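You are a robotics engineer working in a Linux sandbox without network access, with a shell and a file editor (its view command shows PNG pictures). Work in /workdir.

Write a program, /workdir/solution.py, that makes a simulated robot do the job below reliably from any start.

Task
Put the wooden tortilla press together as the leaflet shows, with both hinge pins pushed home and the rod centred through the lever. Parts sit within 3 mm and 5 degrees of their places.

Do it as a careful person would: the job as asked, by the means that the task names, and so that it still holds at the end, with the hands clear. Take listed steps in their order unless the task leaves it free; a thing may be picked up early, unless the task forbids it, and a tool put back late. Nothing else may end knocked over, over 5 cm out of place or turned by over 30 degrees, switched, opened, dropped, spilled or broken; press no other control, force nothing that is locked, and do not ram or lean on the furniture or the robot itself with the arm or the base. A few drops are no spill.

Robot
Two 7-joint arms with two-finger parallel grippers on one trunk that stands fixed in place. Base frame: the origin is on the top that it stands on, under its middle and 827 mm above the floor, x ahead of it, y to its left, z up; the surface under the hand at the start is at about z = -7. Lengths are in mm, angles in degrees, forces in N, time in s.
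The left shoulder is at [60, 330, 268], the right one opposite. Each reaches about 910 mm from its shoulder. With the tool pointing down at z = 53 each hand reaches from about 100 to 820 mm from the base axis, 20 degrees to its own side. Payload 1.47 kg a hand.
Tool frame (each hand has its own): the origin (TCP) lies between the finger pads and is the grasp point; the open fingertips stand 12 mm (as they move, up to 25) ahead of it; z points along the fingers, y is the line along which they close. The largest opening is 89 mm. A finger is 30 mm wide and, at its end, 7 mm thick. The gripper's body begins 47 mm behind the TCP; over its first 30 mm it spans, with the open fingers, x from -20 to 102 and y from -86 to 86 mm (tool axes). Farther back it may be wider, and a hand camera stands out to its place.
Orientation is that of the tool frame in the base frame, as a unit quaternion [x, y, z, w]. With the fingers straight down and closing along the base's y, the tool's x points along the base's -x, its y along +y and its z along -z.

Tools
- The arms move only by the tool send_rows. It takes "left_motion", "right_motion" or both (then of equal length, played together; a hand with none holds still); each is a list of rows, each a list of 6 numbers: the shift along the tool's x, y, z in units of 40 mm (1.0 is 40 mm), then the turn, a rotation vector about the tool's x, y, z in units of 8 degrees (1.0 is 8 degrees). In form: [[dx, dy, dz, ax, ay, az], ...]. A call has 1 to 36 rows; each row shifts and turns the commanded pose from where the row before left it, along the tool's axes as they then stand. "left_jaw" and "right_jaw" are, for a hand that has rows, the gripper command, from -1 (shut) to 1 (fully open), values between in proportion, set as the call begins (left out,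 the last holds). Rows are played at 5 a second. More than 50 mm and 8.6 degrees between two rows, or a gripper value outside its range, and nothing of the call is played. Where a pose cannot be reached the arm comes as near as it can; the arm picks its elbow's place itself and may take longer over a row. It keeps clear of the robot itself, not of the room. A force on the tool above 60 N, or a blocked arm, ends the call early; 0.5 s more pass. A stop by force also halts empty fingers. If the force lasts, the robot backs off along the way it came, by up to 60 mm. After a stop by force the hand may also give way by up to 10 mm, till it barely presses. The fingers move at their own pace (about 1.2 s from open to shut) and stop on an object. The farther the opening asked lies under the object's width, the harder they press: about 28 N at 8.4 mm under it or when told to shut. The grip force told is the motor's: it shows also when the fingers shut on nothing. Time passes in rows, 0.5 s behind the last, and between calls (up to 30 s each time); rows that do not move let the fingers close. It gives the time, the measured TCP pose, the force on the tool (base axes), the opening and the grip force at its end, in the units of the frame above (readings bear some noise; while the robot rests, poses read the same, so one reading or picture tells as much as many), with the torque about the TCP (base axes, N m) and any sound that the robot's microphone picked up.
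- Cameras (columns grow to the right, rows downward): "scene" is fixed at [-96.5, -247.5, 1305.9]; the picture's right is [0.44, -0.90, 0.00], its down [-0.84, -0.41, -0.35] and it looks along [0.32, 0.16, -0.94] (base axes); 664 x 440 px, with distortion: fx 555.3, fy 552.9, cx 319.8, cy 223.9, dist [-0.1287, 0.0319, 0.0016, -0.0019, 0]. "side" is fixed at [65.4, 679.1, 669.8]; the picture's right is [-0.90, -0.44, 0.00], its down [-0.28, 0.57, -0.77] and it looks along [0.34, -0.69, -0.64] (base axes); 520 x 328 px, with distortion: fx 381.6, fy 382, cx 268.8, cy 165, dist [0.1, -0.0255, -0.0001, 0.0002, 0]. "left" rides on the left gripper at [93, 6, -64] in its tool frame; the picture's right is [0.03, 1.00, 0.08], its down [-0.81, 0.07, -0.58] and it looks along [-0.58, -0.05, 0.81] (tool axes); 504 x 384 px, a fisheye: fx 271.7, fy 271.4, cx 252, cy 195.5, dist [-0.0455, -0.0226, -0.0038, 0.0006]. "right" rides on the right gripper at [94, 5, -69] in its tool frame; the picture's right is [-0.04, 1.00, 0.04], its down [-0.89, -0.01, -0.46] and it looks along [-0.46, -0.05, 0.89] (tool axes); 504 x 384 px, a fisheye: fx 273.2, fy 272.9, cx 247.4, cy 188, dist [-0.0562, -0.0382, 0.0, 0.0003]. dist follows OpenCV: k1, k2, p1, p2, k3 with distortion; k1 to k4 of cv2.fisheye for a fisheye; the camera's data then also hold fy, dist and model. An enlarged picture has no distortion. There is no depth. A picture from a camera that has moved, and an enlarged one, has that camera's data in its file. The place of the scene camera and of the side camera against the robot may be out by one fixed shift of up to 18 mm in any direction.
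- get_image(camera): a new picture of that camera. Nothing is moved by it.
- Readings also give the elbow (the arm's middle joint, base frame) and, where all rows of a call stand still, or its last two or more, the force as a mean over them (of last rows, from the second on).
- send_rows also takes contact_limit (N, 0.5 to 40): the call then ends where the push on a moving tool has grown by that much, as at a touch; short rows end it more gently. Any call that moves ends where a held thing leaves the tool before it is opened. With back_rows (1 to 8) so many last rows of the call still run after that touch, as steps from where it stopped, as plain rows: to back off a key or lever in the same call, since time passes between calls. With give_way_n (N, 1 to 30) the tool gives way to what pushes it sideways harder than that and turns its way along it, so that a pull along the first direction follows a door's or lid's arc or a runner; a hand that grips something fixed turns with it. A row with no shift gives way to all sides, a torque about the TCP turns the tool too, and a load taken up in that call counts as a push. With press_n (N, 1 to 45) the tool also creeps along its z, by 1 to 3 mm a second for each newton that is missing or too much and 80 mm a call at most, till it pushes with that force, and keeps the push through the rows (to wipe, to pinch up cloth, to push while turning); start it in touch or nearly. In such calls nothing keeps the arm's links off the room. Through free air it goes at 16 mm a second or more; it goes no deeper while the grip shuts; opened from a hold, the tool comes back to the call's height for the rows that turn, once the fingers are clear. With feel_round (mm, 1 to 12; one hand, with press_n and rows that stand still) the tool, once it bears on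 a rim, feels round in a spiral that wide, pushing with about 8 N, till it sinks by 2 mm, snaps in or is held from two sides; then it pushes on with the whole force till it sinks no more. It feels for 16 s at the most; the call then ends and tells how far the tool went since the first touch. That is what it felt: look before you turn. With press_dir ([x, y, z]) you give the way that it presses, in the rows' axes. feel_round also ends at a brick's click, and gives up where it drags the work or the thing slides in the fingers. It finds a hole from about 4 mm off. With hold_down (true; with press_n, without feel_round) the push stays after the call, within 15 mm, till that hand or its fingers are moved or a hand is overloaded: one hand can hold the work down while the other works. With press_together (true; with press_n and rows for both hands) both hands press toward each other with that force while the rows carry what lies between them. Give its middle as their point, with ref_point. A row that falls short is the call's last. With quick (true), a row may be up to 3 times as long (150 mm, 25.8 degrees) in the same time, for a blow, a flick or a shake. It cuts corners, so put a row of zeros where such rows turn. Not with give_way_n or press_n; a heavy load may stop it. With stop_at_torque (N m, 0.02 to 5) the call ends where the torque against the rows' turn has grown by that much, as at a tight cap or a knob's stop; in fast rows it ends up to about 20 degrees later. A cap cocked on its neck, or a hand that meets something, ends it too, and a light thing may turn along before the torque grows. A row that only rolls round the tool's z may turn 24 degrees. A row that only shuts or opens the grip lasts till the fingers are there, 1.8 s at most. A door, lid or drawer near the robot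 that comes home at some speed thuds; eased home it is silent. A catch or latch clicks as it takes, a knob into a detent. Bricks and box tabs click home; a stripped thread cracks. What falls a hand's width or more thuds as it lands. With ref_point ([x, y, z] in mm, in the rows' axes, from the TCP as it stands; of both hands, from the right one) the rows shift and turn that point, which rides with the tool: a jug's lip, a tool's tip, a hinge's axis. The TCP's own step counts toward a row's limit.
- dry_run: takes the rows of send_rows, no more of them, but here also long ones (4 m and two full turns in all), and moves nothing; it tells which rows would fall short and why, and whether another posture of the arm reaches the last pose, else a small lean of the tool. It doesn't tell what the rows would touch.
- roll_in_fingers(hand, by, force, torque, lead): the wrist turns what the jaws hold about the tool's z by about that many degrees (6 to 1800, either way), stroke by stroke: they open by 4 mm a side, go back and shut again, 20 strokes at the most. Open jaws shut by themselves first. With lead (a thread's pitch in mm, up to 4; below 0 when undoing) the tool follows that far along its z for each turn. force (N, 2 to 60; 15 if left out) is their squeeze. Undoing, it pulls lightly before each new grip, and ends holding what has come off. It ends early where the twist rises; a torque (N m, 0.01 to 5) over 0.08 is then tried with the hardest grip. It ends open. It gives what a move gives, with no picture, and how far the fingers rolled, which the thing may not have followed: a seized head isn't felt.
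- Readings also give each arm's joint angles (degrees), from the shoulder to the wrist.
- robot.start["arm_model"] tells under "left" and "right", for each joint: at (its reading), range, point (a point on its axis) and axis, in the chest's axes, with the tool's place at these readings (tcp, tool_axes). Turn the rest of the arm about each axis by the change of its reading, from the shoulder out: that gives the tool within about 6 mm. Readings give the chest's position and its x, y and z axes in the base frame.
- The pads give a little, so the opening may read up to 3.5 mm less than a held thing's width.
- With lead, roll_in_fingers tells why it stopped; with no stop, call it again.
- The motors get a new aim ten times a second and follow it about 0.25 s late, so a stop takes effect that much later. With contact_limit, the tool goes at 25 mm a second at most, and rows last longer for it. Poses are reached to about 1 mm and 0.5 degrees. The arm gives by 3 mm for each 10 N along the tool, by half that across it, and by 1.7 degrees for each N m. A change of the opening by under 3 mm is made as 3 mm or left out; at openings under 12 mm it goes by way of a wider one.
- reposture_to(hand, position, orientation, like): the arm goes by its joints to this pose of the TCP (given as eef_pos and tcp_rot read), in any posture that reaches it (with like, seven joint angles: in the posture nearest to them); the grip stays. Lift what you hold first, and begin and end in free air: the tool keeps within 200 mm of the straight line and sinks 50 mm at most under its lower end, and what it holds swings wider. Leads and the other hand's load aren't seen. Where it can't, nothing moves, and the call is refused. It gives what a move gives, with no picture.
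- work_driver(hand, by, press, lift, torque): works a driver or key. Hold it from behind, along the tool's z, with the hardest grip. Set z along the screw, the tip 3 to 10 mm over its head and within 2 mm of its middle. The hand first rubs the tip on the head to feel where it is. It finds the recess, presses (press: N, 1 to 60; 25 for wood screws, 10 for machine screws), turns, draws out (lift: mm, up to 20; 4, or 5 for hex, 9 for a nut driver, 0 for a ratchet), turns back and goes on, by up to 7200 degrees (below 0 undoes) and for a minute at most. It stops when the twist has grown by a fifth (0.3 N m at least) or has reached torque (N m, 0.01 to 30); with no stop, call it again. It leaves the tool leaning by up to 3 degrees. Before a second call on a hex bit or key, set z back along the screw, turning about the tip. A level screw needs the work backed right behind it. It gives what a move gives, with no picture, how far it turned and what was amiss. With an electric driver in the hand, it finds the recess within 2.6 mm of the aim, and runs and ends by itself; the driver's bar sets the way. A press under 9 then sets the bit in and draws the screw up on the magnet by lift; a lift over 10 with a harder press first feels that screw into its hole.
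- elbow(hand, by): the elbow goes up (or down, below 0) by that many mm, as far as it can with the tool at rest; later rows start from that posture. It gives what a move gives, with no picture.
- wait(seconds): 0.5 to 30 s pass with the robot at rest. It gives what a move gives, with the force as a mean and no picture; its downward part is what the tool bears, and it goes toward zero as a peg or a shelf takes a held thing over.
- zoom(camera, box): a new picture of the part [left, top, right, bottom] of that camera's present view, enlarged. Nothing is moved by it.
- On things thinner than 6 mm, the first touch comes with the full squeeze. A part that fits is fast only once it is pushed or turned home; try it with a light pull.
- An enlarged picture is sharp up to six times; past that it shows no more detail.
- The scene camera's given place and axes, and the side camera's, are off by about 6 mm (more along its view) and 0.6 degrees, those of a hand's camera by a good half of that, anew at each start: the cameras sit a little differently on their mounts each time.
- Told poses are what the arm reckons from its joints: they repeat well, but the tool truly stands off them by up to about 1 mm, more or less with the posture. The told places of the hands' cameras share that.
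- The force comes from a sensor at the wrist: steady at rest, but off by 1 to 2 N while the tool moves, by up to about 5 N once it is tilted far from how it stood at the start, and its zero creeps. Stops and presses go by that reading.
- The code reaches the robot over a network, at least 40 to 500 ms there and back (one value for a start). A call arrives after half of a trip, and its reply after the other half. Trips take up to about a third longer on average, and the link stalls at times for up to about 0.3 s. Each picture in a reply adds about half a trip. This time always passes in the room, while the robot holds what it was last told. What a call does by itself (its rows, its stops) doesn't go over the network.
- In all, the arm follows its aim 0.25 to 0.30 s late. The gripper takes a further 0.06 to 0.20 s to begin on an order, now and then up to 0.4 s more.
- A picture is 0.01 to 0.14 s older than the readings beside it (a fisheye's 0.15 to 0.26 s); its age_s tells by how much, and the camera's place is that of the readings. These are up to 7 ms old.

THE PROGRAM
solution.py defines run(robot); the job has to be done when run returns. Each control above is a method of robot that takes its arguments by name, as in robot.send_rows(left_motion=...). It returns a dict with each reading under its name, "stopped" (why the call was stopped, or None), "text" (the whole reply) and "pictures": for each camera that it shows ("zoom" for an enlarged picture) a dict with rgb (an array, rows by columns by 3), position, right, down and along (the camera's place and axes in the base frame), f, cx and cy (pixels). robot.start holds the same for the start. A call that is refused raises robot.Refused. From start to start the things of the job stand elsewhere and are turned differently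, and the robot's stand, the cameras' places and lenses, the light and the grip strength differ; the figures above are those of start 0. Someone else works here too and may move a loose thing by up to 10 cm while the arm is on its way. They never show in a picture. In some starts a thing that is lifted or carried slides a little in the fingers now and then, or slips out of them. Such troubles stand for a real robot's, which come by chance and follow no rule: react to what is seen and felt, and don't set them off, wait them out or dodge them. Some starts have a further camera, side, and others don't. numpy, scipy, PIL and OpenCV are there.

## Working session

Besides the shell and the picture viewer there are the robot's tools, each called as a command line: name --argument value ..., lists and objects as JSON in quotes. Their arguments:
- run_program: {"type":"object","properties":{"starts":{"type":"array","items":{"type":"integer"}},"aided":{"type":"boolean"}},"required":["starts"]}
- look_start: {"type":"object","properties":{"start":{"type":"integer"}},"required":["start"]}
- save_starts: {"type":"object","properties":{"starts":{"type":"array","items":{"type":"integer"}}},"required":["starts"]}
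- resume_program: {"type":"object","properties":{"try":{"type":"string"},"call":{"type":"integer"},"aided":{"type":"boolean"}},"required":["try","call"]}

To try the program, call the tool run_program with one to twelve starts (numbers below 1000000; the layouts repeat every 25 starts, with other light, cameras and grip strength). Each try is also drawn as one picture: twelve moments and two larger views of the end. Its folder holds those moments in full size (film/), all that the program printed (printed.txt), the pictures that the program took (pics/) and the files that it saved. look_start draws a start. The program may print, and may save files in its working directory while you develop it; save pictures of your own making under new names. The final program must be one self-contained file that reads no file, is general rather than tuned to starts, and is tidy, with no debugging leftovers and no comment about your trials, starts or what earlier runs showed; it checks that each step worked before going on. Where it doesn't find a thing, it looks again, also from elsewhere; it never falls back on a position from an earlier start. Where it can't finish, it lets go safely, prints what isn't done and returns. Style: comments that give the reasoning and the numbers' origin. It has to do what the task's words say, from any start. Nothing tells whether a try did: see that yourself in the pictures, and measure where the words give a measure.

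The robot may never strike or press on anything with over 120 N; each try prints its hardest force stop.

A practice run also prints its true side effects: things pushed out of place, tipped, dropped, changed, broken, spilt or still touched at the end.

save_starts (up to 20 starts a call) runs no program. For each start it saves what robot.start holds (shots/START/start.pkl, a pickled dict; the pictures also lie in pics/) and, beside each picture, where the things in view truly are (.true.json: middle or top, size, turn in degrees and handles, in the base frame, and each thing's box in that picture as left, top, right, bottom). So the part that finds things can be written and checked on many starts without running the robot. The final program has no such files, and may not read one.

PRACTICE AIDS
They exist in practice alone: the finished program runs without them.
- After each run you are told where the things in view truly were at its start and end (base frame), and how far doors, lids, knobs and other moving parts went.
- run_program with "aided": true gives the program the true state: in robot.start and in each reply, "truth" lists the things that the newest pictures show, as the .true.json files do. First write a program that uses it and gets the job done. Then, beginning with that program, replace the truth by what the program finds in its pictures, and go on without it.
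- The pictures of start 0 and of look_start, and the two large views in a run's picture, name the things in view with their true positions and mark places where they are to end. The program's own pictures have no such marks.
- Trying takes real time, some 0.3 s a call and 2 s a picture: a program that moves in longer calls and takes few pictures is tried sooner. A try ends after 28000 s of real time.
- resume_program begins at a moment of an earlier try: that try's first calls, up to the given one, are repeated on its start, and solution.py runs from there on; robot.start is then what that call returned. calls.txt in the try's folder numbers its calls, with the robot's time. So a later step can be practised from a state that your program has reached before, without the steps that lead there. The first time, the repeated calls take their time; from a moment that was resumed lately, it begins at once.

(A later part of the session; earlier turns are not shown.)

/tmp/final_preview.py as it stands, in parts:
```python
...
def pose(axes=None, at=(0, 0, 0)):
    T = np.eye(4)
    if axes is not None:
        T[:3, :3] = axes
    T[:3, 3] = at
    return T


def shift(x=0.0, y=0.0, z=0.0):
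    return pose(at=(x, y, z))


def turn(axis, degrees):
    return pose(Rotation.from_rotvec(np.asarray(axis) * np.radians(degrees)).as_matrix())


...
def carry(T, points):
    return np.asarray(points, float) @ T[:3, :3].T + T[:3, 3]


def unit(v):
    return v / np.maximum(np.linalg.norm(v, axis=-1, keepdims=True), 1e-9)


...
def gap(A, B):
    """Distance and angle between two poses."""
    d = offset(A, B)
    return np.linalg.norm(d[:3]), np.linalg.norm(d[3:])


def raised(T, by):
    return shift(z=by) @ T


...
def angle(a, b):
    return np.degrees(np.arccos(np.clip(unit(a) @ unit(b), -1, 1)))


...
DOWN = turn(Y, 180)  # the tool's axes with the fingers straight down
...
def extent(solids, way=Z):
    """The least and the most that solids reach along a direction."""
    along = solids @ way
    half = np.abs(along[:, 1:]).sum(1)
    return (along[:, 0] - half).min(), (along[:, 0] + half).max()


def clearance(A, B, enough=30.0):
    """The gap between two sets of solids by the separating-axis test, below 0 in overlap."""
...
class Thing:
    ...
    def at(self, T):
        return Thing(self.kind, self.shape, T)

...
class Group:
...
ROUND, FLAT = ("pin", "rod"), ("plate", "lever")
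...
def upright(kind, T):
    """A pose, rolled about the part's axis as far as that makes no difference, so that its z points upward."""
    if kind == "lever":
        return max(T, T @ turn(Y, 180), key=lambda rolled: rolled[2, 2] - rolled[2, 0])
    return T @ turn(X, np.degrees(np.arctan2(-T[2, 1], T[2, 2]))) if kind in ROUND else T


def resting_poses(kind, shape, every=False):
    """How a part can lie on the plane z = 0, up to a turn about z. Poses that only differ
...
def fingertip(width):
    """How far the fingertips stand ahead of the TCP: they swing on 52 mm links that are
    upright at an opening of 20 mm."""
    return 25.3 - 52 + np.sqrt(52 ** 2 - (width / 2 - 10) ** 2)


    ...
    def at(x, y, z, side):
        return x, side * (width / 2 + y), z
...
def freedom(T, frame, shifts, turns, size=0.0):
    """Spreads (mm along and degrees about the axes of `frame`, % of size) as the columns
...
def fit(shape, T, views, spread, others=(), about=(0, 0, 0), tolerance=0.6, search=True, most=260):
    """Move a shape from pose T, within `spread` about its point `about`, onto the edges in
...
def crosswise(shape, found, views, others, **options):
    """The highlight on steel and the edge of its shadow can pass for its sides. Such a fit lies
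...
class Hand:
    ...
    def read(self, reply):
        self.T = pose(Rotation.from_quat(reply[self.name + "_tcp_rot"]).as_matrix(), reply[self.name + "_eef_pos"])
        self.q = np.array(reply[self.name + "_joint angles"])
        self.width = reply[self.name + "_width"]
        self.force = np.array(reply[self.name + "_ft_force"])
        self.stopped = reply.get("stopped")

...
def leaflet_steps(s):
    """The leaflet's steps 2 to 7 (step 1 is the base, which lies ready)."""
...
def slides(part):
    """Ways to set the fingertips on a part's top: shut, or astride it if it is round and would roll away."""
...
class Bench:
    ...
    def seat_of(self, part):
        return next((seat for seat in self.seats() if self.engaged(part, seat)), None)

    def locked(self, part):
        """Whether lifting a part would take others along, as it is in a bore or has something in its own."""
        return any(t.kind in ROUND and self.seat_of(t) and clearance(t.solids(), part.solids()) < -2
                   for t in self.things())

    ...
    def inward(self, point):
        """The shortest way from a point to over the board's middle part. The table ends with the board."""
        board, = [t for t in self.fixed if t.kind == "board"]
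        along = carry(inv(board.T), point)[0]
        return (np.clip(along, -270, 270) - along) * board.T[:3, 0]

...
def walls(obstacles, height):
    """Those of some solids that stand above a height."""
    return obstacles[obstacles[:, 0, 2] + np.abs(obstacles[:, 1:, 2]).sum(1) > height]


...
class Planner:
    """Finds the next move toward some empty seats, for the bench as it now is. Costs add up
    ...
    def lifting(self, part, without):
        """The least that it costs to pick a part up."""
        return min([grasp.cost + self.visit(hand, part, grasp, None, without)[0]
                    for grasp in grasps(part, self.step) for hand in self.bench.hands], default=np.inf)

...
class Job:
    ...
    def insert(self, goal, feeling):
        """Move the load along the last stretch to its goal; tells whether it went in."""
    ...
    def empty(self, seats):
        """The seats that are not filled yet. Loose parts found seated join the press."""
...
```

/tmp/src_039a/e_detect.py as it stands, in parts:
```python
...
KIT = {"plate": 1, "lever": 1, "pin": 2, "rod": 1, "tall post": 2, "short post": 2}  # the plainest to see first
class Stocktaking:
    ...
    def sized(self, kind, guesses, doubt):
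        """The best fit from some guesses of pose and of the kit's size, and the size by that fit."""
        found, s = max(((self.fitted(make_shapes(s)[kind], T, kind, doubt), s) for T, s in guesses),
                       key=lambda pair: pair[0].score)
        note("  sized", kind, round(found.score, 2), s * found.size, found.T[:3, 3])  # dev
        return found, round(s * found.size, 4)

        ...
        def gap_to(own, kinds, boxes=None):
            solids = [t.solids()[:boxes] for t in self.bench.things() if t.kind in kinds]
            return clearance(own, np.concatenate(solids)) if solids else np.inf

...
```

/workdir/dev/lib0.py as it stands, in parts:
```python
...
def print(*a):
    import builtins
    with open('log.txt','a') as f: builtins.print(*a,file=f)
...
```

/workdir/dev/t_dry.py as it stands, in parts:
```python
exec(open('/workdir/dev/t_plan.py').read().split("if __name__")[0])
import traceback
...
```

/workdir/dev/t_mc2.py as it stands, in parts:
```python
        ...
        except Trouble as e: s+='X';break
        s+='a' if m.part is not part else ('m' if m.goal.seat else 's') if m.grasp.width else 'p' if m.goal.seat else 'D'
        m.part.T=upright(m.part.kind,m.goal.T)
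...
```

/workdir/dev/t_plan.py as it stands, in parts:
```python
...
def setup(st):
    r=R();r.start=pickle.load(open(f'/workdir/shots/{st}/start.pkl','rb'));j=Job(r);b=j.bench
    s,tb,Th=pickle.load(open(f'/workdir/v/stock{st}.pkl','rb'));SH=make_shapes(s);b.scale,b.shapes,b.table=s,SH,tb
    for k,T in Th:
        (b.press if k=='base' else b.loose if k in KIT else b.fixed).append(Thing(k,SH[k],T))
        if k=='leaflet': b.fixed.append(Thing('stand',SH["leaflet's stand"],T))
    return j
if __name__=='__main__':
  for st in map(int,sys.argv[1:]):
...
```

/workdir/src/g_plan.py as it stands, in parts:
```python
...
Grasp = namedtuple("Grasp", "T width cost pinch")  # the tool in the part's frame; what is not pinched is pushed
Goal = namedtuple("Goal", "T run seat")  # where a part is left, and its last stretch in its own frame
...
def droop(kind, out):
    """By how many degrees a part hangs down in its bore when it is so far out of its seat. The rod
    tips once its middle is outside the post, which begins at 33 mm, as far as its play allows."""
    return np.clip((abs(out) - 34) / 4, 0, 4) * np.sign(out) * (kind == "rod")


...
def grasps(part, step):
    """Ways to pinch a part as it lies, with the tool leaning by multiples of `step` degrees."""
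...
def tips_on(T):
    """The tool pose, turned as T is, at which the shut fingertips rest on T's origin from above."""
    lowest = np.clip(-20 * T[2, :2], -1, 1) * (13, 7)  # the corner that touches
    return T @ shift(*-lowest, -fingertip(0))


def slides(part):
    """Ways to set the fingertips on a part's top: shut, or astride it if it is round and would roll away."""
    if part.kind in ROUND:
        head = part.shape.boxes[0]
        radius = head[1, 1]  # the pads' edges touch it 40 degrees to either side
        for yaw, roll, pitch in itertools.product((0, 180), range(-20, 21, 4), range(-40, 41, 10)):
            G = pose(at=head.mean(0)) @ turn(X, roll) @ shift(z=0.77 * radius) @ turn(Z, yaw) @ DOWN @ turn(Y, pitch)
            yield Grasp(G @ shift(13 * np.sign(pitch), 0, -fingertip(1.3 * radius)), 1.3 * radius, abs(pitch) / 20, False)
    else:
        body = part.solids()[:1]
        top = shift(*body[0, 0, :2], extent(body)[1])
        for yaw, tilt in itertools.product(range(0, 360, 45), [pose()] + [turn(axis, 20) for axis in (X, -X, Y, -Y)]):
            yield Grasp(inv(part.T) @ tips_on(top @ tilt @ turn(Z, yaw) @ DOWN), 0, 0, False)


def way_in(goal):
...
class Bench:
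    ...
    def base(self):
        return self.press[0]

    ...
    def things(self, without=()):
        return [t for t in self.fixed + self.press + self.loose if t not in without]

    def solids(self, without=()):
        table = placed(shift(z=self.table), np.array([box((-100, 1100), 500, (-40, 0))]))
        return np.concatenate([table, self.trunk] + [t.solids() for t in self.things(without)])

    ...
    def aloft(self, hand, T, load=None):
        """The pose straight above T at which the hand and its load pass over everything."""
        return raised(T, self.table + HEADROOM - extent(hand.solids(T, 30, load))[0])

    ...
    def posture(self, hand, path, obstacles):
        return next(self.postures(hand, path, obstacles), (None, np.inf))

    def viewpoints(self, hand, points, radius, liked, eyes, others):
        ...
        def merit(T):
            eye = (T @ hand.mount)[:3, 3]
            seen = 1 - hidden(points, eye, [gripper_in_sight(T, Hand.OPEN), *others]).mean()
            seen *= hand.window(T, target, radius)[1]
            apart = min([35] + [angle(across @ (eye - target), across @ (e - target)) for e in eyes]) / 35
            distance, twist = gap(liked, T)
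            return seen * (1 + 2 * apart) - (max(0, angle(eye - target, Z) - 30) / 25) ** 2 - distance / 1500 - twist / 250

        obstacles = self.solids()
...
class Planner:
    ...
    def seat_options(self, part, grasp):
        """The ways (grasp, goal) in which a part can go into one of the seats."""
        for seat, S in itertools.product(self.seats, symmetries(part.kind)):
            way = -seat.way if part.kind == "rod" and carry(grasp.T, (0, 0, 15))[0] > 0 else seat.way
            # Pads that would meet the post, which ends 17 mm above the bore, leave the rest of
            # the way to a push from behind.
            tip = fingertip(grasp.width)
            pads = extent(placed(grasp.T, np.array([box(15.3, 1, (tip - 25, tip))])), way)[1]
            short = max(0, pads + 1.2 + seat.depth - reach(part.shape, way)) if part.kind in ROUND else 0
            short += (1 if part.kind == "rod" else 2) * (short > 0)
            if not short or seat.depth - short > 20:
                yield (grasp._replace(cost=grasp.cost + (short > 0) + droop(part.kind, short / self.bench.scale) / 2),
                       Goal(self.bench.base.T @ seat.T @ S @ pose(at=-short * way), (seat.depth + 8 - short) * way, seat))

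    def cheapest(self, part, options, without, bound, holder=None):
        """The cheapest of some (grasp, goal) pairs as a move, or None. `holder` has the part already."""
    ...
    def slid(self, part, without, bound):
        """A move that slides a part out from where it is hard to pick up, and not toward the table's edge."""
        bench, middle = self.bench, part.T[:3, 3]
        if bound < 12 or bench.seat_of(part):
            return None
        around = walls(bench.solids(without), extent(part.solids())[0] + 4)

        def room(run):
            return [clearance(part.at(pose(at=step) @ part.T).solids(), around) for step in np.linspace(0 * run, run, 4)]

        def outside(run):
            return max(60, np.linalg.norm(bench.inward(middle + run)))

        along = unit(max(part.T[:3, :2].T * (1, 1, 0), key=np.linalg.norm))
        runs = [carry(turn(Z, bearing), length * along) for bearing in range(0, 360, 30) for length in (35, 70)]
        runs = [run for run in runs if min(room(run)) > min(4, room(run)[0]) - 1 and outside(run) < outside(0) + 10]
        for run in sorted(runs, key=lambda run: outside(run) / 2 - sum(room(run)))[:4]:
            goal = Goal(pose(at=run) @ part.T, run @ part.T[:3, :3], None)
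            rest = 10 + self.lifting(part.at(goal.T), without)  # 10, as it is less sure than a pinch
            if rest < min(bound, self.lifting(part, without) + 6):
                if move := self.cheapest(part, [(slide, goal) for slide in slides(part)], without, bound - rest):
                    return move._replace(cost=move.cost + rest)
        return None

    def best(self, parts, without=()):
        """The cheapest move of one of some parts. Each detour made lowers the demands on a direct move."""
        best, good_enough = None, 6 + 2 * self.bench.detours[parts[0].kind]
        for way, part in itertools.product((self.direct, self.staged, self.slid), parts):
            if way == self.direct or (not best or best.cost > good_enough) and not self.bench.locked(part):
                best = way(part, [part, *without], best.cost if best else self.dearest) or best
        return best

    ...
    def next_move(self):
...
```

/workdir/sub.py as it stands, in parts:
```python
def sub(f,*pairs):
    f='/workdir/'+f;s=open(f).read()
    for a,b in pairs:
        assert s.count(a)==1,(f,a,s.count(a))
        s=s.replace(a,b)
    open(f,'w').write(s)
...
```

```bash
cd /workdir && cat src/e_detect.py
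```

```text
# ---------------------------------------------------------------------------
# Finding things on the table
# ---------------------------------------------------------------------------

class Chart:
    """Views from above, merged into one map for each height: only what really is at that
    height coincides in all of them. A map's layers are edges of eight directions, red and steel."""

    CELL = 2.0
    CORNER, CELLS = np.array([40.0, -520.0]), np.array([380, 520])  # all that the hands can reach

    def __init__(self, views):
        self.maps = {}
        self.sheets = [self._sheet(view) for view in views]

    def _sheet(self, view):
        """A view's layers on the plane z = 0, and a last one that tells where it sees anything."""
        eye, ray = view.T[:3, 3], view.T[:3, :3] @ np.r_[(len(view.rgb) / 2 - view.centre) / view.f, 1]
        corner = (eye - ray * eye[2] / ray[2])[:2] - 330
        grid = np.dstack([*(np.mgrid[:660, :660] + corner[:, None, None]), np.zeros((660, 660))])
        image = view.sample(view.pixels(grid))
        steepness = []
        for blur in (2.4, 0.8):
            dx, dy = np.gradient(cv2.GaussianBlur(image, None, blur), axis=(0, 1))
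            steepness.append(np.sqrt((dx ** 2 + dy ** 2).sum(2)))
        sharp = np.maximum(steepness[1] - steepness[0], 0) ** 2
        doubled = np.arctan2(*(cv2.GaussianBlur(a.sum(2), None, 1.2) for a in (-2 * dx * dy, dy ** 2 - dx ** 2)))
        layers = [sharp / (sharp + 0.02 ** 2) * np.maximum(np.cos(doubled - k * np.pi / 4), 0) ** 2 for k in range(8)]
        layers = [cv2.dilate(layer, np.ones((3, 3))) for layer in layers] + list(np.moveaxis(paints(image), 2, 0))
        layers = np.dstack([cv2.GaussianBlur(a, None, 1.0) - cv2.blur(a, (41, 41)) for a in layers])[::2, ::2]
        seen = view.shows(grid[3::6, 3::6].reshape(-1, 3)).reshape(110, 110).astype(np.float32)
        seen = cv2.resize(cv2.erode(seen, np.ones((3, 3))), (330, 330))[..., None]
        return eye, corner, (100 * np.dstack([layers * seen, seen])).astype(np.int16)

    def map(self, z):
        """The layers at a height, in percent."""
        z = 4 * round(z / 4)
        if z not in self.maps:
            total = 0
            for eye, corner, sheet in self.sheets:
                spread = eye[2] / (eye[2] - z)
                x, y = (eye[:2] + (self.CORNER - eye[:2]) * spread - corner) / self.CELL
                total += cv2.warpAffine(sheet, np.array([[spread, 0, y], [0, spread, x]]), self.CELLS[::-1],
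                                        flags=cv2.INTER_LINEAR | cv2.WARP_INVERSE_MAP)
            # Where few views agree that counts for less.
            self.maps[z] = np.moveaxis(total[..., :-1] / (total[..., -1:] / np.float32(100) + 0.7), 2, 0).astype(np.int8, "C")
        return self.maps[z]

    def places(self, shape, rest, count):
        """The likeliest (merit, pose) of a shape, turned about z and shifted from its pose `rest`."""
        lines = shape.outline(carry(inv(rest), rest[:3, 3] + 400 * Z))
        lines = lines[carry(rest, lines[:, :3])[:, 2] < 160]  # higher up the views hardly overlap
        lines = lines[np.linspace(0, len(lines) - 1, int(np.clip(len(lines) / 8, 40, 120))).astype(int)]
        ways = lines[:, 3:] @ rest[:3, :3].T
        points, bearings = carry(rest, lines[:, :3]), np.degrees(np.arctan2(ways[:, 1], ways[:, 0]))
        spots, paint = painted(shape, rest)
        points = np.r_[points, spots]
        maps = [self.map(z) for z in points[:, 2]]
        best, yaws = np.zeros(self.CELLS, np.int16), np.zeros(self.CELLS)
        radius = max(np.linalg.norm(points[:, :2], axis=1).max(), 25)
        for yaw in np.arange(0, 360, np.degrees(4 / radius)):  # steps of 4 mm at the rim
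            cells = np.round(carry(turn(Z, yaw), points)[:, :2] / self.CELL).astype(int)
            (x0, y0), (x1, y1) = (-cells.min(0)).clip(0), self.CELLS - cells.max(0).clip(0)
            if x0 < x1 and y0 < y1:
                total = np.zeros((x1 - x0, y1 - y0), np.int16)
                directions = np.round((bearings + yaw) / 22.5).astype(int) % 8
                for layers, (x, y), k in zip(maps, cells, np.r_[directions, 8 + paint]):
                    total += layers[k, x0 + x:x1 + x, y0 + y:y1 + y]
                better = total > best[x0:x1, y0:y1]
                best[x0:x1, y0:y1][better], yaws[x0:x1, y0:y1][better] = total[better], yaw
        peaks = np.argwhere((best == cv2.dilate(best, np.ones((7, 7)))) & (best > 0))
        peaks = peaks[np.argsort(-best[tuple(peaks.T)])[:count]]
        return [(best[x, y] / len(points), shift(*(self.CORNER + self.CELL * np.array([x, y]))) @ turn(Z, yaws[x, y]) @ rest)
                for x, y in peaks]


KIT = {"plate": 1, "lever": 1, "pin": 2, "rod": 1, "tall post": 2, "short post": 2}  # the plainest to see first


class Stocktaking:
    """Puts on the bench what some views from above show. The chart proposes places, a fit in
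    the views themselves decides, and what has been found rules out its room for the rest."""

    SEEN = 0.3  # from so far off, things score less than FOUND

    def __init__(self, bench, overviews):
        self.bench, self.overviews, self.views = bench, overviews, sum(overviews, [])
        self.chart, self.before = Chart(self.views), bench.loose

    def reconcile(self, shape, T, size=0.0):
        """The arms disagree by up to 2 mm, which a fit in the views of both takes for 3 mm of height.
        So fit a shape in each overview alone, and shift the views till it is in one place in all."""
        fits = [(fit(shape, T, views, freedom(T, pose(), (2, 2, 3), (0, 0, 0.4), size), tolerance=0.7), views)
                for views in self.overviews]
        note("  reconcile", *[(round(f.score, 2), round(f.size, 4), f.T[:3, 3]) for f, _ in fits])  # dev
        fits = [(found, views) for found, views in fits if found.score > FOUND]
        if not fits:
            return T, 1.0
        T = T @ nudge(np.mean([offset(T, found.T) for found, _ in fits], 0))
        for found, views in fits:
            for view in views:
                change = pose(at=(T - found.T)[:3, 3])
                view.T, view.near = change @ view.T, [thing.at(change @ thing.T) for thing in view.near]
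        self.chart = Chart(self.views)
        return T, np.mean([found.size for found, _ in fits])

    def fitted(self, shape, T, kind, size=0.0, leaning=False):
        points = carry(T, shape.outline(carry(inv(T), T[:3, 3] + 400 * Z))[::9, :3])
        shares = np.array([view.shows(points).mean() for view in self.views])
        views = [self.views[i] for i in np.argsort(-shares)[:None if kind == "board" else 8] if shares[i]]
        spin = 170 / np.ptp(points, axis=0).max()
        flat = freedom(T, pose(), (2.5, 2.5, 0.7 + 1.5 * size), (0, 0, max(spin, 0.5)), size)
        others = self.bench.things(self.bench.press if kind == "base" else ())
        if kind == "leaflet":
            return fit(shape, T, views, freedom(T, T, (8, 2, 2), (2, 1, 1)), others, tolerance=1.2)
        if leaning:
            T = fit(shape, T, views, freedom(T, pose(), 3, min(2.5 * spin, 8)), others, tolerance=0.9, most=120).T
            return fit(shape, T, views, freedom(T, pose(), 1.5, min(spin, 4)), others, tolerance=0.9, most=120)
        if kind in ROUND:  # which may lie across an edge
            found = fit_firmly(shape, T, views, flat, freedom(T, pose(), 3, 1.5 * spin), others, tolerance=0.9, most=120)
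            return crosswise(shape, found, views, others, tolerance=0.9, most=120) if found.score > self.SEEN else found
        if "post" in kind:
            found = fit(shape, T, views, flat, others, tolerance=0.9, most=120)
            T = end_for_end(shape, found.T, views, others) if found.score > self.SEEN else found.T
            return found if T is found.T else fit(shape, T, views, 0 * flat, others, tolerance=0.9, search=False, most=120)
        return fit(shape, T, views, flat, others, tolerance=0.9)

    def likeliest(self, shape, rests, count):
        places = [place for rest in rests for place in self.chart.places(shape, rest, count)]
        return [T for _, T in sorted(places, key=lambda place: -place[0])]

    def sized(self, kind, guesses, doubt):
        """The best fit from some guesses of pose and of the kit's size, and the size by that fit."""
        found, s = max(((self.fitted(make_shapes(s)[kind], T, kind, doubt), s) for T, s in guesses),
                       key=lambda pair: pair[0].score)
        note("  sized", kind, round(found.score, 2), s * found.size, found.T[:3, 3])  # dev
        return found, round(s * found.size, 4)

    def size_up(self):
        """The base tells the table's height, which is within 1 cm of z = -7, and the kit's size;
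        the board, being three times as long, then tells that size better."""
        bench = self.bench
        guesses = sorted(((*place, s) for s in np.arange(0.9, 1.09, 0.03) for z in (10, 18, 26)
                          for place in self.chart.places(make_shapes(s)["base"], shift(z=z), 1)), key=lambda g: -g[0])
        base, s = self.sized("base", [(T, s) for _, T, s in guesses[:3]], 1.5)
        base, s = self.sized("base", [(base.T @ turn(Z, flip), s + more) for flip in (0, 180) for more in (-0.01, 0, 0.01)], 0.7)
        if base.score < self.SEEN:
            return False
        place, size = self.reconcile(make_shapes(s)["base"], base.T, 0.5)
        s = round(s * size, 4)
        board, board_size = self.sized("board", [(T, s + more) for more in (-0.006, 0, 0.006) for T in self.likeliest(
            make_shapes(s + more)["board"], [shift(z=place[2, 3] - 15 * s)], 1)], 0.3)
        s = board_size if board.score > FOUND else s
        bench.scale, bench.shapes, bench.table = s, make_shapes(s), place[2, 3] - 25 * s
        bench.press = [Thing("base", bench.shapes["base"], place)]
        return True

    def find_press(self):
        bench, shape = self.bench, Group(self.bench.press)
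        guesses = [bench.base.T] + self.likeliest(shape, [shift(z=bench.base.T[2, 3])], 3)
        found = max((self.fitted(shape, T, "base") for T in guesses), key=lambda f: f.score)
        note("  press", round(found.score, 2), offset(bench.base.T, found.T))  # dev
        if found.score > self.SEEN:
            bench.put_press(self.reconcile(shape, found.T)[0])
        return found.score > self.SEEN

    def can_lie(self, thing):
        """Whether a thing is borne by something and not inside anything; the board's sockets and cradles
        are hollow. The leaflet's margin looks just like the rod, which therefore has to be clear of it."""
        def gap_to(own, kinds, boxes=None):
            solids = [t.solids()[:boxes] for t in self.bench.things() if t.kind in kinds]
            return clearance(own, np.concatenate(solids)) if solids else np.inf

        whole = thing.solids()
        bottom = extent(whole)[0]
        level = thing.kind not in ROUND and np.abs(thing.T[2, :3]).max() > 0.9995  # then its middle must be borne
        foot = placed(shift(*thing.T[:2, 3], bottom), box(3, 3, (0, 1))[None]) if level else whole
        return min(bottom - self.bench.table, gap_to(foot, ("board", "base", *KIT))) < 4 \
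            and min(bottom - self.bench.table, gap_to(whole, ("board",), 1), gap_to(whole, ("base", "stand", *KIT))) > -4 \
            and (thing.kind != "rod" or gap_to(whole, ("stand",)) > 12)

    def guesses(self, kind, leaning):
        """Where a thing may be: in one of its seats, where it was, or on the table or on something flat."""
        bench, shape = self.bench, self.bench.shapes[kind]
        board = bench.table + 10 * bench.scale
        if kind == "board":
            return self.likeliest(shape, [shift(z=board)], 2)
        if kind == "leaflet":  # leaning back, away from the robot
            return [T for T in self.likeliest(shape, [shift(z=bench.table) @ turn(X, 63)], 60) if T[0, 1] > 0.3][:8]
        levels = [bench.table, board] + [t.T[2, 3] + t.shape.boxes[0, 1, 2] for t in bench.things()
                                         if t.kind in ("base", "plate")]
        levels += [board + 15 * bench.scale] * leaning  # on the sockets
        levels += [extent(t.solids())[1] for t in bench.things() if (t.kind, kind) == ("plate", "lever")]
        rests = [raised(T, z) for T in (leaning_poses if leaning else resting_poses)(kind, shape) for z in levels]
        rests += [shift(z=board + CRADLES[2] * bench.scale)] * (kind == "rod")
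        lying = (T for T in self.likeliest(shape, rests, 30) if self.can_lie(Thing(kind, shape, T)))
        seats = [bench.base.T @ seat.T for seat in bench.seats() if seat.kind == kind]
        if kind in ROUND:
            seats = [lengthwise(shape, T @ shift(x), self.views, bench.things()) for T in seats for x in (-40, 40)]
        stayed = [t.T for t in self.before if t.kind == kind]
        return seats + stayed + list(itertools.islice(lying, 100 if leaning else 30 if "post" in kind else 12))

    def background(self, thing):
        """The score of a thing in the first survey's views, if no such part lay there: then it is a
        figment. That holds only as long as what the first survey found is not in doubt."""
        views, parts = self.bench.at_first
        if any(part.kind == t.kind == thing.kind and gap(part.T, t.T)[0] < 15
               for part in parts for t in [thing, *self.bench.doubted]):
            return 0.0
        spread = freedom(thing.T, pose(), 1, 1)
        return max(0.0, fit(thing.shape, thing.T, views, spread, tolerance=0.9, search=False, most=120).score)

    def candidates(self, kind, leaning=False):
        """The things of a kind that the views bear out, each with its merit; most real ones have over 1."""
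        bench, shape = self.bench, self.bench.shapes[kind]
        for T in self.guesses(kind, leaning):
            found = self.fitted(shape, T, kind, leaning=leaning)
            thing = Thing(kind, shape, upright(kind, found.T))
            possible = kind not in KIT or self.can_lie(thing) or bench.seat_of(thing)
            if possible and found.score > self.SEEN and found.paint > PAINTED:
                doubts = sum(t.kind == kind and gap(t.T, found.T)[0] < 8 for t in bench.doubted)
                expected = kind in FLAT and bool(bench.seat_of(thing)) \
                    or not doubts and any(t.kind == kind and gap(t.T, found.T)[0] < 4 for t in self.before)
                # A shadow can look just like the rod, but it does not lie in the cradles.
                cradled = any(np.linalg.norm(carry(t.T, CRADLES * bench.scale) - found.T[:3, 3]) < 20
                              for t in bench.fixed if (t.kind, kind) == ("board", "rod"))
                # With more freedom, a shape fits better by chance too.
                merit = found.score + found.worse_half + (found.paint - 1) / 2 - 0.2 * leaning
                thing.why = round(found.score, 2), round(found.worse_half, 2), round(found.paint, 2), leaning  # dev
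                yield merit + cradled + 0.3 * expected - 0.7 * doubts - self.background(thing), thing

    def lacking(self, kind):
        return KIT.get(kind, 1) - sum(t.kind == kind for t in self.bench.things())

    def accept(self, candidates, least):
        """Put the best of some candidates on the bench, as far as they are lacking and have a `least` merit."""
        bench = self.bench
        for merit, thing in sorted(candidates, key=lambda candidate: -candidate[0]):
            alike = [t for t in bench.things() if t.kind == thing.kind]
            if all(gap(t.T, thing.T)[0] > 15 and clearance(t.solids(), thing.solids()) > -8 for t in alike):
                note("  cand", thing.kind, self.lacking(thing.kind) * (merit > least), round(merit, 2), *thing.why, thing.T[:3, 3], thing.T[2, :3])  # dev
                if merit < least or not self.lacking(thing.kind):
                    return
                (bench.loose if thing.kind in KIT else bench.fixed).append(thing)
                if thing.kind == "leaflet":
                    bench.fixed.append(Thing("stand", bench.shapes["leaflet's stand"], thing.T))

    def find(self, kind, thoroughly):
        """Put the things of a kind that are plain to see on the bench; `thoroughly`, the likeliest for
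        the rest too. The faintest count only once each hand has looked over the table twice."""
        lying = list(self.candidates(kind)) if self.lacking(kind) else []
        self.accept(lying, 1)
        if thoroughly and self.lacking(kind):
            leaning = list(self.candidates(kind, leaning=True)) if kind in KIT else []
            self.accept(lying + leaning, 0.65 if kind in KIT and len(self.overviews) < 4 else -np.inf)

    def run(self):
        """Gives the kinds of things that were not found. Small parts hide one another, so the
        faint ones are left till the plain ones are known."""
        bench = self.bench
        bench.fixed, bench.loose = [], []
        if not (self.find_press() if bench.press else self.size_up()):
            return ["base"]
        large, small = ["board", "leaflet", *FLAT], [kind for kind in KIT if kind not in FLAT]
        for kinds, thoroughly in ((large, True), (small, False), (small, True)):
            for kind in kinds:
                self.find(kind, thoroughly)
        missing = list(filter(self.lacking, large + small))
        if not missing and not bench.at_first[0]:
            bench.at_first = self.views, [thing.at(thing.T) for thing in bench.things()]
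        return missing
```

```bash
cd /workdir && grep -v '# dev$' /dev/null; awk 'length>120 && !/# dev$/ {print FILENAME":"FNR": "$0}' src/*.py
```

```text
src/e_detect.py:48:             self.maps[z] = np.moveaxis(total[..., :-1] / (total[..., -1:] / np.float32(100) + 0.7), 2, 0).astype(np.int8, "C")
src/e_detect.py:75:         return [(best[x, y] / len(points), shift(*(self.CORNER + self.CELL * np.array([x, y]))) @ turn(Z, yaws[x, y]) @ rest)
src/e_detect.py:122:             found = fit_firmly(shape, T, views, flat, freedom(T, pose(), 3, 1.5 * spin), others, tolerance=0.9, most=120)
src/e_detect.py:127:             return found if T is found.T else fit(shape, T, views, 0 * flat, others, tolerance=0.9, search=False, most=120)
src/e_detect.py:148:         base, s = self.sized("base", [(base.T @ turn(Z, flip), s + more) for flip in (0, 180) for more in (-0.01, 0, 0.01)], 0.7)
src/e_detect.py:181:             and min(bottom - self.bench.table, gap_to(whole, ("board",), 1), gap_to(whole, ("base", "stand", *KIT))) > -4 \
src/f_hand.py:80:         links = [(at[j] - less * axis[j], at[j] + more * axis[j], 63) for j, less, more in ((1, 45, 72), (3, 55, 55), (5, 35, 35))]
src/g_plan.py:156:             yield Grasp(G @ shift(13 * np.sign(pitch), 0, -fingertip(1.3 * radius)), 1.3 * radius, abs(pitch) / 20, False)
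src/g_plan.py:267:         flat = shift(*T[:2, 3]) @ turn(Z, np.degrees(np.arctan2(spin[1, 0] - spin[0, 1], spin[0, 0] + spin[1, 1]))) @ rest
src/g_plan.py:321:             return seen * (1 + 2 * apart) - (max(0, angle(eye - target, Z) - 30) / 25) ** 2 - distance / 1500 - twist / 250
src/g_plan.py:448:                 postures, strain = bench.posture(hand, [bench.aloft(hand, path[0], part.at(inv(grasp.T)))] + path, obstacles)
src/g_plan.py:466:                 for postures, cost in itertools.islice(bench.postures(hand, [bench.aloft(hand, T), T], obstacles), 0, 5, 2):
src/g_plan.py:492:                        Goal(self.bench.base.T @ seat.T @ S @ pose(at=-short * way), (seat.depth + 8 - short) * way, seat))
src/g_plan.py:527:         return self.cheapest(part, [o for grasp in grasps(part, self.step) for o in self.seat_options(part, grasp)], without, bound)
src/g_plan.py:539:         for place, support in itertools.product(np.array(grid), [t for t in bench.fixed + bench.press if t.kind in supports]):
src/g_plan.py:596:             return [clearance(part.at(pose(at=step) @ part.T).solids(), around) for step in np.linspace(0 * run, run, 4)]
```

```bash
cd /workdir && cat > /tmp/e3.py <<'EOF'
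import sys
sys.path.insert(0,'/workdir')
from sub import *
sub('src/e_detect.py',
('''            self.maps[z] = np.moveaxis(total[..., :-1] / (total[..., -1:] / np.float32(100) + 0.7), 2, 0).astype(np.int8, "C")
''','''            merged = total[..., :-1] / (total[..., -1:] / np.float32(100) + 0.7)
            self.maps[z] = np.moveaxis(merged, 2, 0).astype(np.int8, "C")
'''),
('''        return [(best[x, y] / len(points), shift(*(self.CORNER + self.CELL * np.array([x, y]))) @ turn(Z, yaws[x, y]) @ rest)
                for x, y in peaks]
''','''        return [(best[x, y] / len(points), shift(*place) @ turn(Z, yaws[x, y]) @ rest)
                for (x, y), place in zip(peaks, self.CORNER + self.CELL * peaks)]
'''),
('''        others = self.bench.things(self.bench.press if kind == "base" else ())
''','''        others = self.bench.things(self.bench.press if kind == "base" else ())
        coarsely = dict(others=others, tolerance=0.9, most=120)
'''),
('''freedom(T, pose(), 3, min(2.5 * spin, 8)), others, tolerance=0.9, most=120).T''','''freedom(T, pose(), 3, min(2.5 * spin, 8)), **coarsely).T'''),
('''freedom(T, pose(), 1.5, min(spin, 4)), others, tolerance=0.9, most=120)''','''freedom(T, pose(), 1.5, min(spin, 4)), **coarsely)'''),
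('''freedom(T, pose(), 3, 1.5 * spin), others, tolerance=0.9, most=120)''','''freedom(T, pose(), 3, 1.5 * spin), **coarsely)'''),
('''crosswise(shape, found, views, others, tolerance=0.9, most=120)''','''crosswise(shape, found, views, **coarsely)'''),
('''found = fit(shape, T, views, flat, others, tolerance=0.9, most=120)''','''found = fit(shape, T, views, flat, **coarsely)'''),
('''0 * flat, others, tolerance=0.9, search=False, most=120)''','''0 * flat, search=False, **coarsely)'''),
('''        base, s = self.sized("base", [(base.T @ turn(Z, flip), s + more) for flip in (0, 180) for more in (-0.01, 0, 0.01)], 0.7)
''','''        base, s = self.sized("base", [(base.T @ turn(Z, flip), s + more)
                                      for flip in (0, 180) for more in (-0.01, 0, 0.01)], 0.7)
'''),
('''        return min(bottom - self.bench.table, gap_to(foot, ("board", "base", *KIT))) < 4 \\
            and min(bottom - self.bench.table, gap_to(whole, ("board",), 1), gap_to(whole, ("base", "stand", *KIT))) > -4 \\
''','''        height = bottom - self.bench.table
        return min(height, gap_to(foot, ("board", "base", *KIT))) < 4 \\
            and min(height, gap_to(whole, ("board",), 1), gap_to(whole, ("base", "stand", *KIT))) > -4 \\
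'''))
sub('src/f_hand.py',
('''        links = [(at[j] - less * axis[j], at[j] + more * axis[j], 63) for j, less, more in ((1, 45, 72), (3, 55, 55), (5, 35, 35))]
''','''        links = [(at[j] - less * axis[j], at[j] + more * axis[j], 63)
                 for j, less, more in ((1, 45, 72), (3, 55, 55), (5, 35, 35))]
'''))
sub('src/g_plan.py',
('''        radius = head[1, 1]  # the pads' edges touch it 40 degrees to either side
''','''        width, height = 1.29 * head[1, 1], 0.77 * head[1, 1]  # the pads' edges touch it 40 degrees to either side
'''),
('''shift(z=0.77 * radius)''','''shift(z=height)'''),
('''-fingertip(1.3 * radius)), 1.3 * radius, abs''','''-fingertip(width)), width, abs'''),
('''        flat = shift(*T[:2, 3]) @ turn(Z, np.degrees(np.arctan2(spin[1, 0] - spin[0, 1], spin[0, 0] + spin[1, 1]))) @ rest
''','''        yaw = np.degrees(np.arctan2(spin[1, 0] - spin[0, 1], spin[0, 0] + spin[1, 1]))
        flat = shift(*T[:2, 3]) @ turn(Z, yaw) @ rest
'''),
('''            distance, twist = gap(liked, T)
            return seen * (1 + 2 * apart) - (max(0, angle(eye - target, Z) - 30) / 25) ** 2 - distance / 1500 - twist / 250
''','''            (distance, twist), slant = gap(liked, T), max(0, angle(eye - target, Z) - 30)
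            return seen * (1 + 2 * apart) - (slant / 25) ** 2 - distance / 1500 - twist / 250
'''),
('''                postures, strain = bench.posture(hand, [bench.aloft(hand, path[0], part.at(inv(grasp.T)))] + path, obstacles)
''','''                above = bench.aloft(hand, path[0], part.at(inv(grasp.T)))
                postures, strain = bench.posture(hand, [above] + path, obstacles)
'''),
('''                for postures, cost in itertools.islice(bench.postures(hand, [bench.aloft(hand, T), T], obstacles), 0, 5, 2):
''','''                ways = bench.postures(hand, [bench.aloft(hand, T), T], obstacles)
                for postures, cost in itertools.islice(ways, 0, 5, 2):
'''),
('''                yield (grasp._replace(cost=grasp.cost + (short > 0) + droop(part.kind, short / self.bench.scale) / 2),
                       Goal(self.bench.base.T @ seat.T @ S @ pose(at=-short * way), (seat.depth + 8 - short) * way, seat))
''','''                cost = grasp.cost + (short > 0) + droop(part.kind, short / self.bench.scale) / 2
                T = self.bench.base.T @ seat.T @ S @ pose(at=-short * way)
                yield grasp._replace(cost=cost), Goal(T, (seat.depth + 8 - short) * way, seat)
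'''),
('''        return self.cheapest(part, [o for grasp in grasps(part, self.step) for o in self.seat_options(part, grasp)], without, bound)
''','''        options = [option for grasp in grasps(part, self.step) for option in self.seat_options(part, grasp)]
        return self.cheapest(part, options, without, bound)
'''),
('''        for place, support in itertools.product(np.array(grid), [t for t in bench.fixed + bench.press if t.kind in supports]):
''','''        tops = [thing for thing in bench.fixed + bench.press if thing.kind in supports]
        for place, support in itertools.product(np.array(grid), tops):
'''),
('''            return [clearance(part.at(pose(at=step) @ part.T).solids(), around) for step in np.linspace(0 * run, run, 4)]''',
 '''            return [clearance(part.at(pose(at=k / 3 * run) @ part.T).solids(), around) for k in range(4)]'''))
EOF
python /tmp/e3.py; awk 'length>120 && !/# dev$/ {print FILENAME":"FNR": "$0}' src/*.py; sleep 500; cat /tmp/mcA.txt /tmp/mcB.txt
```

```text
3 short post X [470.63 -26.79  21.1 ] [-0.13 -0.99] [0. 1. 0.] 2 ['base']
2 rod X [493.33 130.75  -2.61] [ 0.02 -1.  ] [0. 0. 1.] 45 ['base']
5 rod X [431.33  53.22  62.91] [ 1.   -0.08] [0. 0. 1.] 43 ['plate']
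2 tall post X [502.75  66.12   9.7 ] [-1.   -0.04] [ 0. -1.  0.] 2 ['base']
10 pin X [ 333.05 -100.83   14.98] [ 0.97 -0.24] [-0.11  0.    0.99] 45 ['base']
8 tall post X [538.29 109.04  15.11] [ 1.   -0.05] [0. 1. 0.] 2 ['base']
6 short post X [306.37 155.81  37.51] [-0.11 -0.99] [ 0. -1.  0.] 7 ['plate']
```

```bash
sleep 560; cat /tmp/mcA.txt /tmp/mcB.txt
```

```text
3 short post X [470.63 -26.79  21.1 ] [-0.13 -0.99] [0. 1. 0.] 2 ['base']
2 rod X [493.33 130.75  -2.61] [ 0.02 -1.  ] [0. 0. 1.] 45 ['base']
2 pin X [255.44 213.07  10.06] [-0.98 -0.14] [-0.11  0.    0.99] 55 ['base']
5 rod X [431.33  53.22  62.91] [ 1.   -0.08] [0. 0. 1.] 43 ['plate']
2 tall post X [502.75  66.12   9.7 ] [-1.   -0.04] [ 0. -1.  0.] 2 ['base']
10 pin X [ 333.05 -100.83   14.98] [ 0.97 -0.24] [-0.11  0.    0.99] 45 ['base']
8 tall post X [538.29 109.04  15.11] [ 1.   -0.05] [0. 1. 0.] 2 ['base']
6 short post X [306.37 155.81  37.51] [-0.11 -0.99] [ 0. -1.  0.] 7 ['plate']
2 short post X [ 73.85 -61.56   9.7 ] [1.   0.01] [0. 1. 0.] 3 []
10 short post X [ 357.73 -102.25   24.81] [-0.16 -0.99] [ 0. -1.  0.] 3 ['base']
```

```bash
cd /workdir && sleep 45; tail -n1 /tmp/mcA.txt /tmp/mcB.txt; cat > /tmp/q8.py <<'EOF'
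exec(open('/workdir/dev/t_plan.py').read().split("if __name__")[0])
def case(st,kind,p,x,up):
    j=setup(st);b=j.bench;steps=list(leaflet_steps(b.scale).values());k=[s[0].kind for s in steps].index(kind)
    for seats in steps[:k]:
        for s,q in zip(seats,[q for q in b.loose if q.kind==seats[0].kind]): q.T=b.base.T@s.T
        j.empty(seats)
    seats=steps[k];P=[q for q in b.loose if q.kind==kind];part=P[0]
    R=max(resting_poses(kind,part.shape,True),key=lambda T:T[2,:3]@up)
    T=turn(Z,np.degrees(np.arctan2(x[1],x[0])-np.arctan2(R[1,0],R[0,0])))@R;T[:3,3]=p;part.T=T
    if len(P)>1: P[1].T=max((b.base.T@s.T for s in seats),key=lambda T:np.linalg.norm(T[:3,3]-p))
    return j,b,part,j.empty(seats)
if __name__=='__main__':
  for c in [(3,'short post',[470.63,-26.79,21.1],[-.13,-.99],[0,1,0]),(2,'tall post',[502.75,66.12,9.7],[-1,-.04],[0,-1,0]),(10,'pin',[333.05,-100.83,14.98],[.97,-.24],[0,0,1])]:
    j,b,p,seats=case(*c);P=Planner(b,seats);P.step=7.5
    print(c,P.lifting(p,[p]),b.locked(p),b.seat_of(p))
    around = walls(b.solids([p]), extent(p.solids())[0] + 4)
    along = unit(max(p.T[:3, :2].T * (1, 1, 0), key=np.linalg.norm))
    for run in [carry(turn(Z, bearing), length * along) for bearing in range(0, 360, 30) for length in (35,)]:
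        room=np.array([clearance(p.at(pose(at=step) @ p.T).solids(), around) for step in np.linspace(0 * run, run, 4)])
        if room.min()<min(4,room[0])-1: continue
        goal=Goal(pose(at=run)@p.T,run@p.T[:3,:3],None);m=P.cheapest(p,[(g,goal) for g in slides(p)],[p],30)
        print(run,room,'lift',round(P.lifting(p.at(goal.T),[p]),1),'out',np.linalg.norm(b.inward(goal.T[:3,3])).round(),m and m.cost)
EOF
python /tmp/q8.py
```

```text
==> /tmp/mcA.txt <==
[(('lever', 'Dm'), 2), (('lever', 'Dsm'), 2), (('lever', 'm'), 8), (('lever', 'sm'), 3), (('pin', 'X'), 1), (('pin', 'm'), 6), (('pin', 'mp'), 6), (('pin', 'sm'), 5), (('pin', 'smp'), 7), (('rod', 'X'), 1), (('rod', 'mp'), 7), (('rod', 'smp'), 1), (('short post', 'Dm'), 6), (('short post', 'Dsm'), 9), (('short post', 'X'), 1), (('short post', 'asm'), 1), (('short post', 'm'), 8), (('short post', 'sm'), 10), (('short post', 'ssm'), 3), (('tall post', 'Dm'), 4), (('tall post', 'Dsm'), 2), (('tall post', 'm'), 4), (('tall post', 'sm'), 8)]

==> /tmp/mcB.txt <==
[(('lever', 'Dm'), 1), (('lever', 'Dsm'), 2), (('lever', 'm'), 8), (('lever', 'sm'), 1), (('pin', 'X'), 2), (('pin', 'm'), 7), (('pin', 'mp'), 4), (('pin', 'sm'), 6), (('pin', 'smp'), 8), (('rod', 'X'), 1), (('rod', 'mp'), 8), (('short post', 'Dm'), 6), (('short post', 'Dsm'), 2), (('short post', 'X'), 3), (('short post', 'm'), 5), (('short post', 'sm'), 5), (('short post', 'ssm'), 1), (('tall post', 'Dm'), 3), (('tall post', 'Dsm'), 2), (('tall post', 'X'), 2), (('tall post', 'm'), 2), (('tall post', 'sm'), 6)]
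(3, 'short post', [470.63, -26.79, 21.1], [-0.13, -0.99], [0, 1, 0]) inf False None
[34.7  -4.56  0.  ] [0.52 3.56 6.59 7.8 ] lift inf out 0.0 0.16269122223684065
[-32.33 -13.4    0.  ] [0.52 3.53 6.54 9.55] lift inf out 0.0 0.16269122223684065
(2, 'tall post', [502.75, 66.12, 9.7], [-1, -0.04], [0, -1, 0]) inf False None
[  1.4  -34.97   0.  ] [0.89 0.89 0.89 4.11] lift inf out 0.0 0.7245094388765986
[ 18.7  -29.59   0.  ] [ 0.89  6.72 12.55 18.39] lift inf out 0.0 0.7245094388765986
[ 30.99 -16.27   0.  ] [ 0.89 10.99 18.6   8.56] lift inf out 0.0 0.7245094388765985
[34.97  1.4   0.  ] [ 0.89 12.55 15.34  3.68] lift inf out 0.0 0.7245094388765985
[29.59 18.7   0.  ] [ 0.89 10.99 18.34  8.17] lift inf out 0.0 0.7245094388765985
[16.27 30.99  0.  ] [ 0.89  6.72 12.55 18.39] lift inf out 0.0 0.865754702975584
[-1.4  34.97  0.  ] [0.89 0.89 0.89 0.89] lift inf out 0.0 1.1391283819302227
(10, 'pin', [333.05, -100.83, 14.98], [0.97, -0.24], [0, 0, 1]) inf False None
[-33.63  -9.71   0.  ] [ 0.75  5.08  9.41 13.74] lift 2.5 out 0.0 None
[-24.27 -25.22   0.  ] [0.75 9.92 8.7  0.27] lift inf out 0.0 None
[ 25.22 -24.27   0.  ] [0.75 7.97 9.4  1.33] lift inf out 0.0 None
[33.98 -8.41  0.  ] [0.75 2.42 4.08 5.75] lift inf out 0.0 None
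```

```bash
cd /workdir && cat > /tmp/e4.py <<'EOF'
import sys
sys.path.insert(0,'/workdir')
from sub import *
sub('src/g_plan.py',
('''"""Ways to set the fingertips on a part's top: shut, or astride it if it is round and would roll away."""''',
 '''"""Ways to set the fingertips on a part's top: shut or, better for a round one that rolls away, astride."""'''),
('''    else:
        body = part.solids()[:1]
        top = shift(*body[0, 0, :2], extent(body)[1])
        for yaw, tilt in itertools.product(range(0, 360, 45), [pose()] + [turn(axis, 20) for axis in (X, -X, Y, -Y)]):
            yield Grasp(inv(part.T) @ tips_on(top @ tilt @ turn(Z, yaw) @ DOWN), 0, 0, False)
''','''    body = part.solids()[:1]
    top = shift(*body[0, 0, :2], extent(body)[1])
    for yaw, tilt in itertools.product(range(0, 360, 45), [pose()] + [turn(axis, 20) for axis in (X, -X, Y, -Y)]):
        yield Grasp(inv(part.T) @ tips_on(top @ tilt @ turn(Z, yaw) @ DOWN), 0, 8 * (part.kind in ROUND), False)
'''),
('''            rest = 10 + self.lifting(part.at(goal.T), without)  # 10, as it is less sure than a pinch
''','''            # It is less sure than a pinch, hence the 10. Where it gains room, a second slide may follow.
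            rest = 10 + min(self.lifting(part.at(goal.T), without), 20 if room(run)[3] > room(run)[0] + 3 else np.inf)
'''))
EOF
python /tmp/e4.py && sed -i "s/if m.grasp.width else 'p'/if m.grasp.pinch else 'p'/" dev/t_mc2.py && sed -n '/def slid(/,/def aside/p' src/g_plan.py && cat > /tmp/q9.py <<'EOF'
exec(open('/tmp/q8.py').read().split("\nif __name__")[0])
for c in [(3,'short post',[470.63,-26.79,21.1],[-.13,-.99],[0,1,0]),(2,'tall post',[502.75,66.12,9.7],[-1,-.04],[0,-1,0]),(10,'pin',[333.05,-100.83,14.98],[.97,-.24],[0,0,1]),(8,'tall post',[538.29,109.04,15.11],[1,-.05],[0,1,0]),(6,'short post',[306.37,155.81,37.51],[-.11,-.99],[0,-1,0]),(10,'short post',[357.73,-102.25,24.81],[-.16,-.99],[0,-1,0])]:
    j,b,part,seats=case(*c);s='';t=time.time()
    for n in range(7):
        if not j.empty(seats): break
        try: m=Planner(b,j.empty(seats)).next_move()
        except Trouble as e: s+='X';break
        s+='a' if m.part is not part else ('m' if m.goal.seat else 's') if m.grasp.pinch else 'p' if m.goal.seat else 'D'
        m.part.T=upright(m.part.kind,m.goal.T)
    print(c[:2],s,round(time.time()-t),flush=True)
EOF
timeout 550 python /tmp/q9.py
```

```text
    def slid(self, part, without, bound):
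        """A move that slides a part out from where it is hard to pick up, and not toward the table's edge."""
        bench, middle = self.bench, part.T[:3, 3]
        if bound < 12 or bench.seat_of(part):
            return None
        around = walls(bench.solids(without), extent(part.solids())[0] + 4)

        def room(run):
            return [clearance(part.at(pose(at=k / 3 * run) @ part.T).solids(), around) for k in range(4)]

        def outside(run):
            return max(60, np.linalg.norm(bench.inward(middle + run)))

        along = unit(max(part.T[:3, :2].T * (1, 1, 0), key=np.linalg.norm))
        runs = [carry(turn(Z, bearing), length * along) for bearing in range(0, 360, 30) for length in (35, 70)]
        runs = [run for run in runs if min(room(run)) > min(4, room(run)[0]) - 1 and outside(run) < outside(0) + 10]
        for run in sorted(runs, key=lambda run: outside(run) / 2 - sum(room(run)))[:4]:
            goal = Goal(pose(at=run) @ part.T, run @ part.T[:3, :3], None)
            # It is less sure than a pinch, hence the 10. Where it gains room, a second slide may follow.
            rest = 10 + min(self.lifting(part.at(goal.T), without), 20 if room(run)[3] > room(run)[0] + 3 else np.inf)
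            if rest < min(bound, self.lifting(part, without) + 6):
                if move := self.cheapest(part, [(slide, goal) for slide in slides(part)], without, bound - rest):
                    return move._replace(cost=move.cost + rest)
        return None

    def best(self, parts, without=()):
        """The cheapest move of one of some parts. Each detour made lowers the demands on a direct move."""
        best, good_enough = None, 6 + 2 * self.bench.detours[parts[0].kind]
        for way, part in itertools.product((self.direct, self.staged, self.slid), parts):
            if way == self.direct or (not best or best.cost > good_enough) and not self.bench.locked(part):
                best = way(part, [part, *without], best.cost if best else self.dearest) or best
        return best

    def aside(self, part, avoid):
(3, 'short post') DX 7
(2, 'tall post') DDsm 6
(10, 'pin') Dasm 98
(8, 'tall post') Dsm 3
(6, 'short post') X 7
(10, 'short post') DDX 8
```

```bash
cd /workdir && cat > /tmp/q10.py <<'EOF'
exec(open('/tmp/q8.py').read().split("\nif __name__")[0])
for c in [(3,'short post',[470.63,-26.79,21.1],[-.13,-.99],[0,1,0]),(6,'short post',[306.37,155.81,37.51],[-.11,-.99],[0,-1,0]),(10,'short post',[357.73,-102.25,24.81],[-.16,-.99],[0,-1,0])]:
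    j,b,part,seats=case(*c);s='';t=time.time()
    for n in range(7):
        if not j.empty(seats): break
        print('  ',part.T[:3,3],[(t.kind,round(float(d))) for t in b.things([part]) if (d:=clearance(part.at(raised(part.T,6)).solids(),t.solids(),50))<50])
        try: m=Planner(b,j.empty(seats)).next_move()
        except Trouble as e: s+='X';break
        s+='a' if m.part is not part else ('m' if m.goal.seat else 's') if m.grasp.pinch else 'p' if m.goal.seat else 'D'
        m.part.T=upright(m.part.kind,m.goal.T)
    print(c[:2],s,round(time.time()-t),flush=True)
EOF
timeout 550 python /tmp/q10.py; sed -n '/def next_move/,/def put_back/p' src/g_plan.py
```

```text
   [470.63 -26.79  21.1 ] [('board', 6), ('base', 1), ('lever', 18)]
   [405.97 -53.6   21.1 ] [('board', 6), ('base', 19), ('lever', 9)]
(3, 'short post') DX 6
   [306.37 155.81  37.51] [('board', 29), ('plate', 0)]
(6, 'short post') X 6
   [ 357.73 -102.25   24.81] [('board', 6), ('base', 1), ('lever', 20)]
   [ 325.02 -114.69   24.81] [('board', 6), ('base', 17), ('lever', 8)]
   [ 255.91 -103.52   24.81] [('board', 6), ('base', 12), ('lever', 20)]
(10, 'short post') DDX 8
    def next_move(self):
        bench = self.bench
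        parts = [t for t in bench.loose if t.kind == self.seats[0].kind]
        if not parts:
            raise Lost(f"a {self.seats[0].kind} is nowhere to be seen")
        parts = list(filter(bench.seat_of, parts)) or parts
        busy = [t.T[:3, 3] for t in parts] + [carry(bench.base.T @ s.T, -s.depth * s.way) for s in self.seats]
        for self.step, self.dearest in ((15, 14), (7.5, 25)):
            move = self.best(parts)
            # Otherwise some loose thing near the part or its seat has to be put aside first.
            for thing in bench.loose:
                if not move and crowds(thing, busy) and thing not in parts and self.best(parts, [thing]):
                    move = self.aside(thing, busy)
            if move:
                return move
        for part in parts:  # more may be possible from a free place
            if move := self.aside(part, busy) or self.slid(part, [part], 50):
                return move
        bench.doubted += parts
        for hand in bench.hands:  # with nothing else left, what failed gets another chance
            hand.refused.clear()
        raise Lost(f"no hand can bring a {parts[0].kind} to its place")

    def put_back(self, hand, part):
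```

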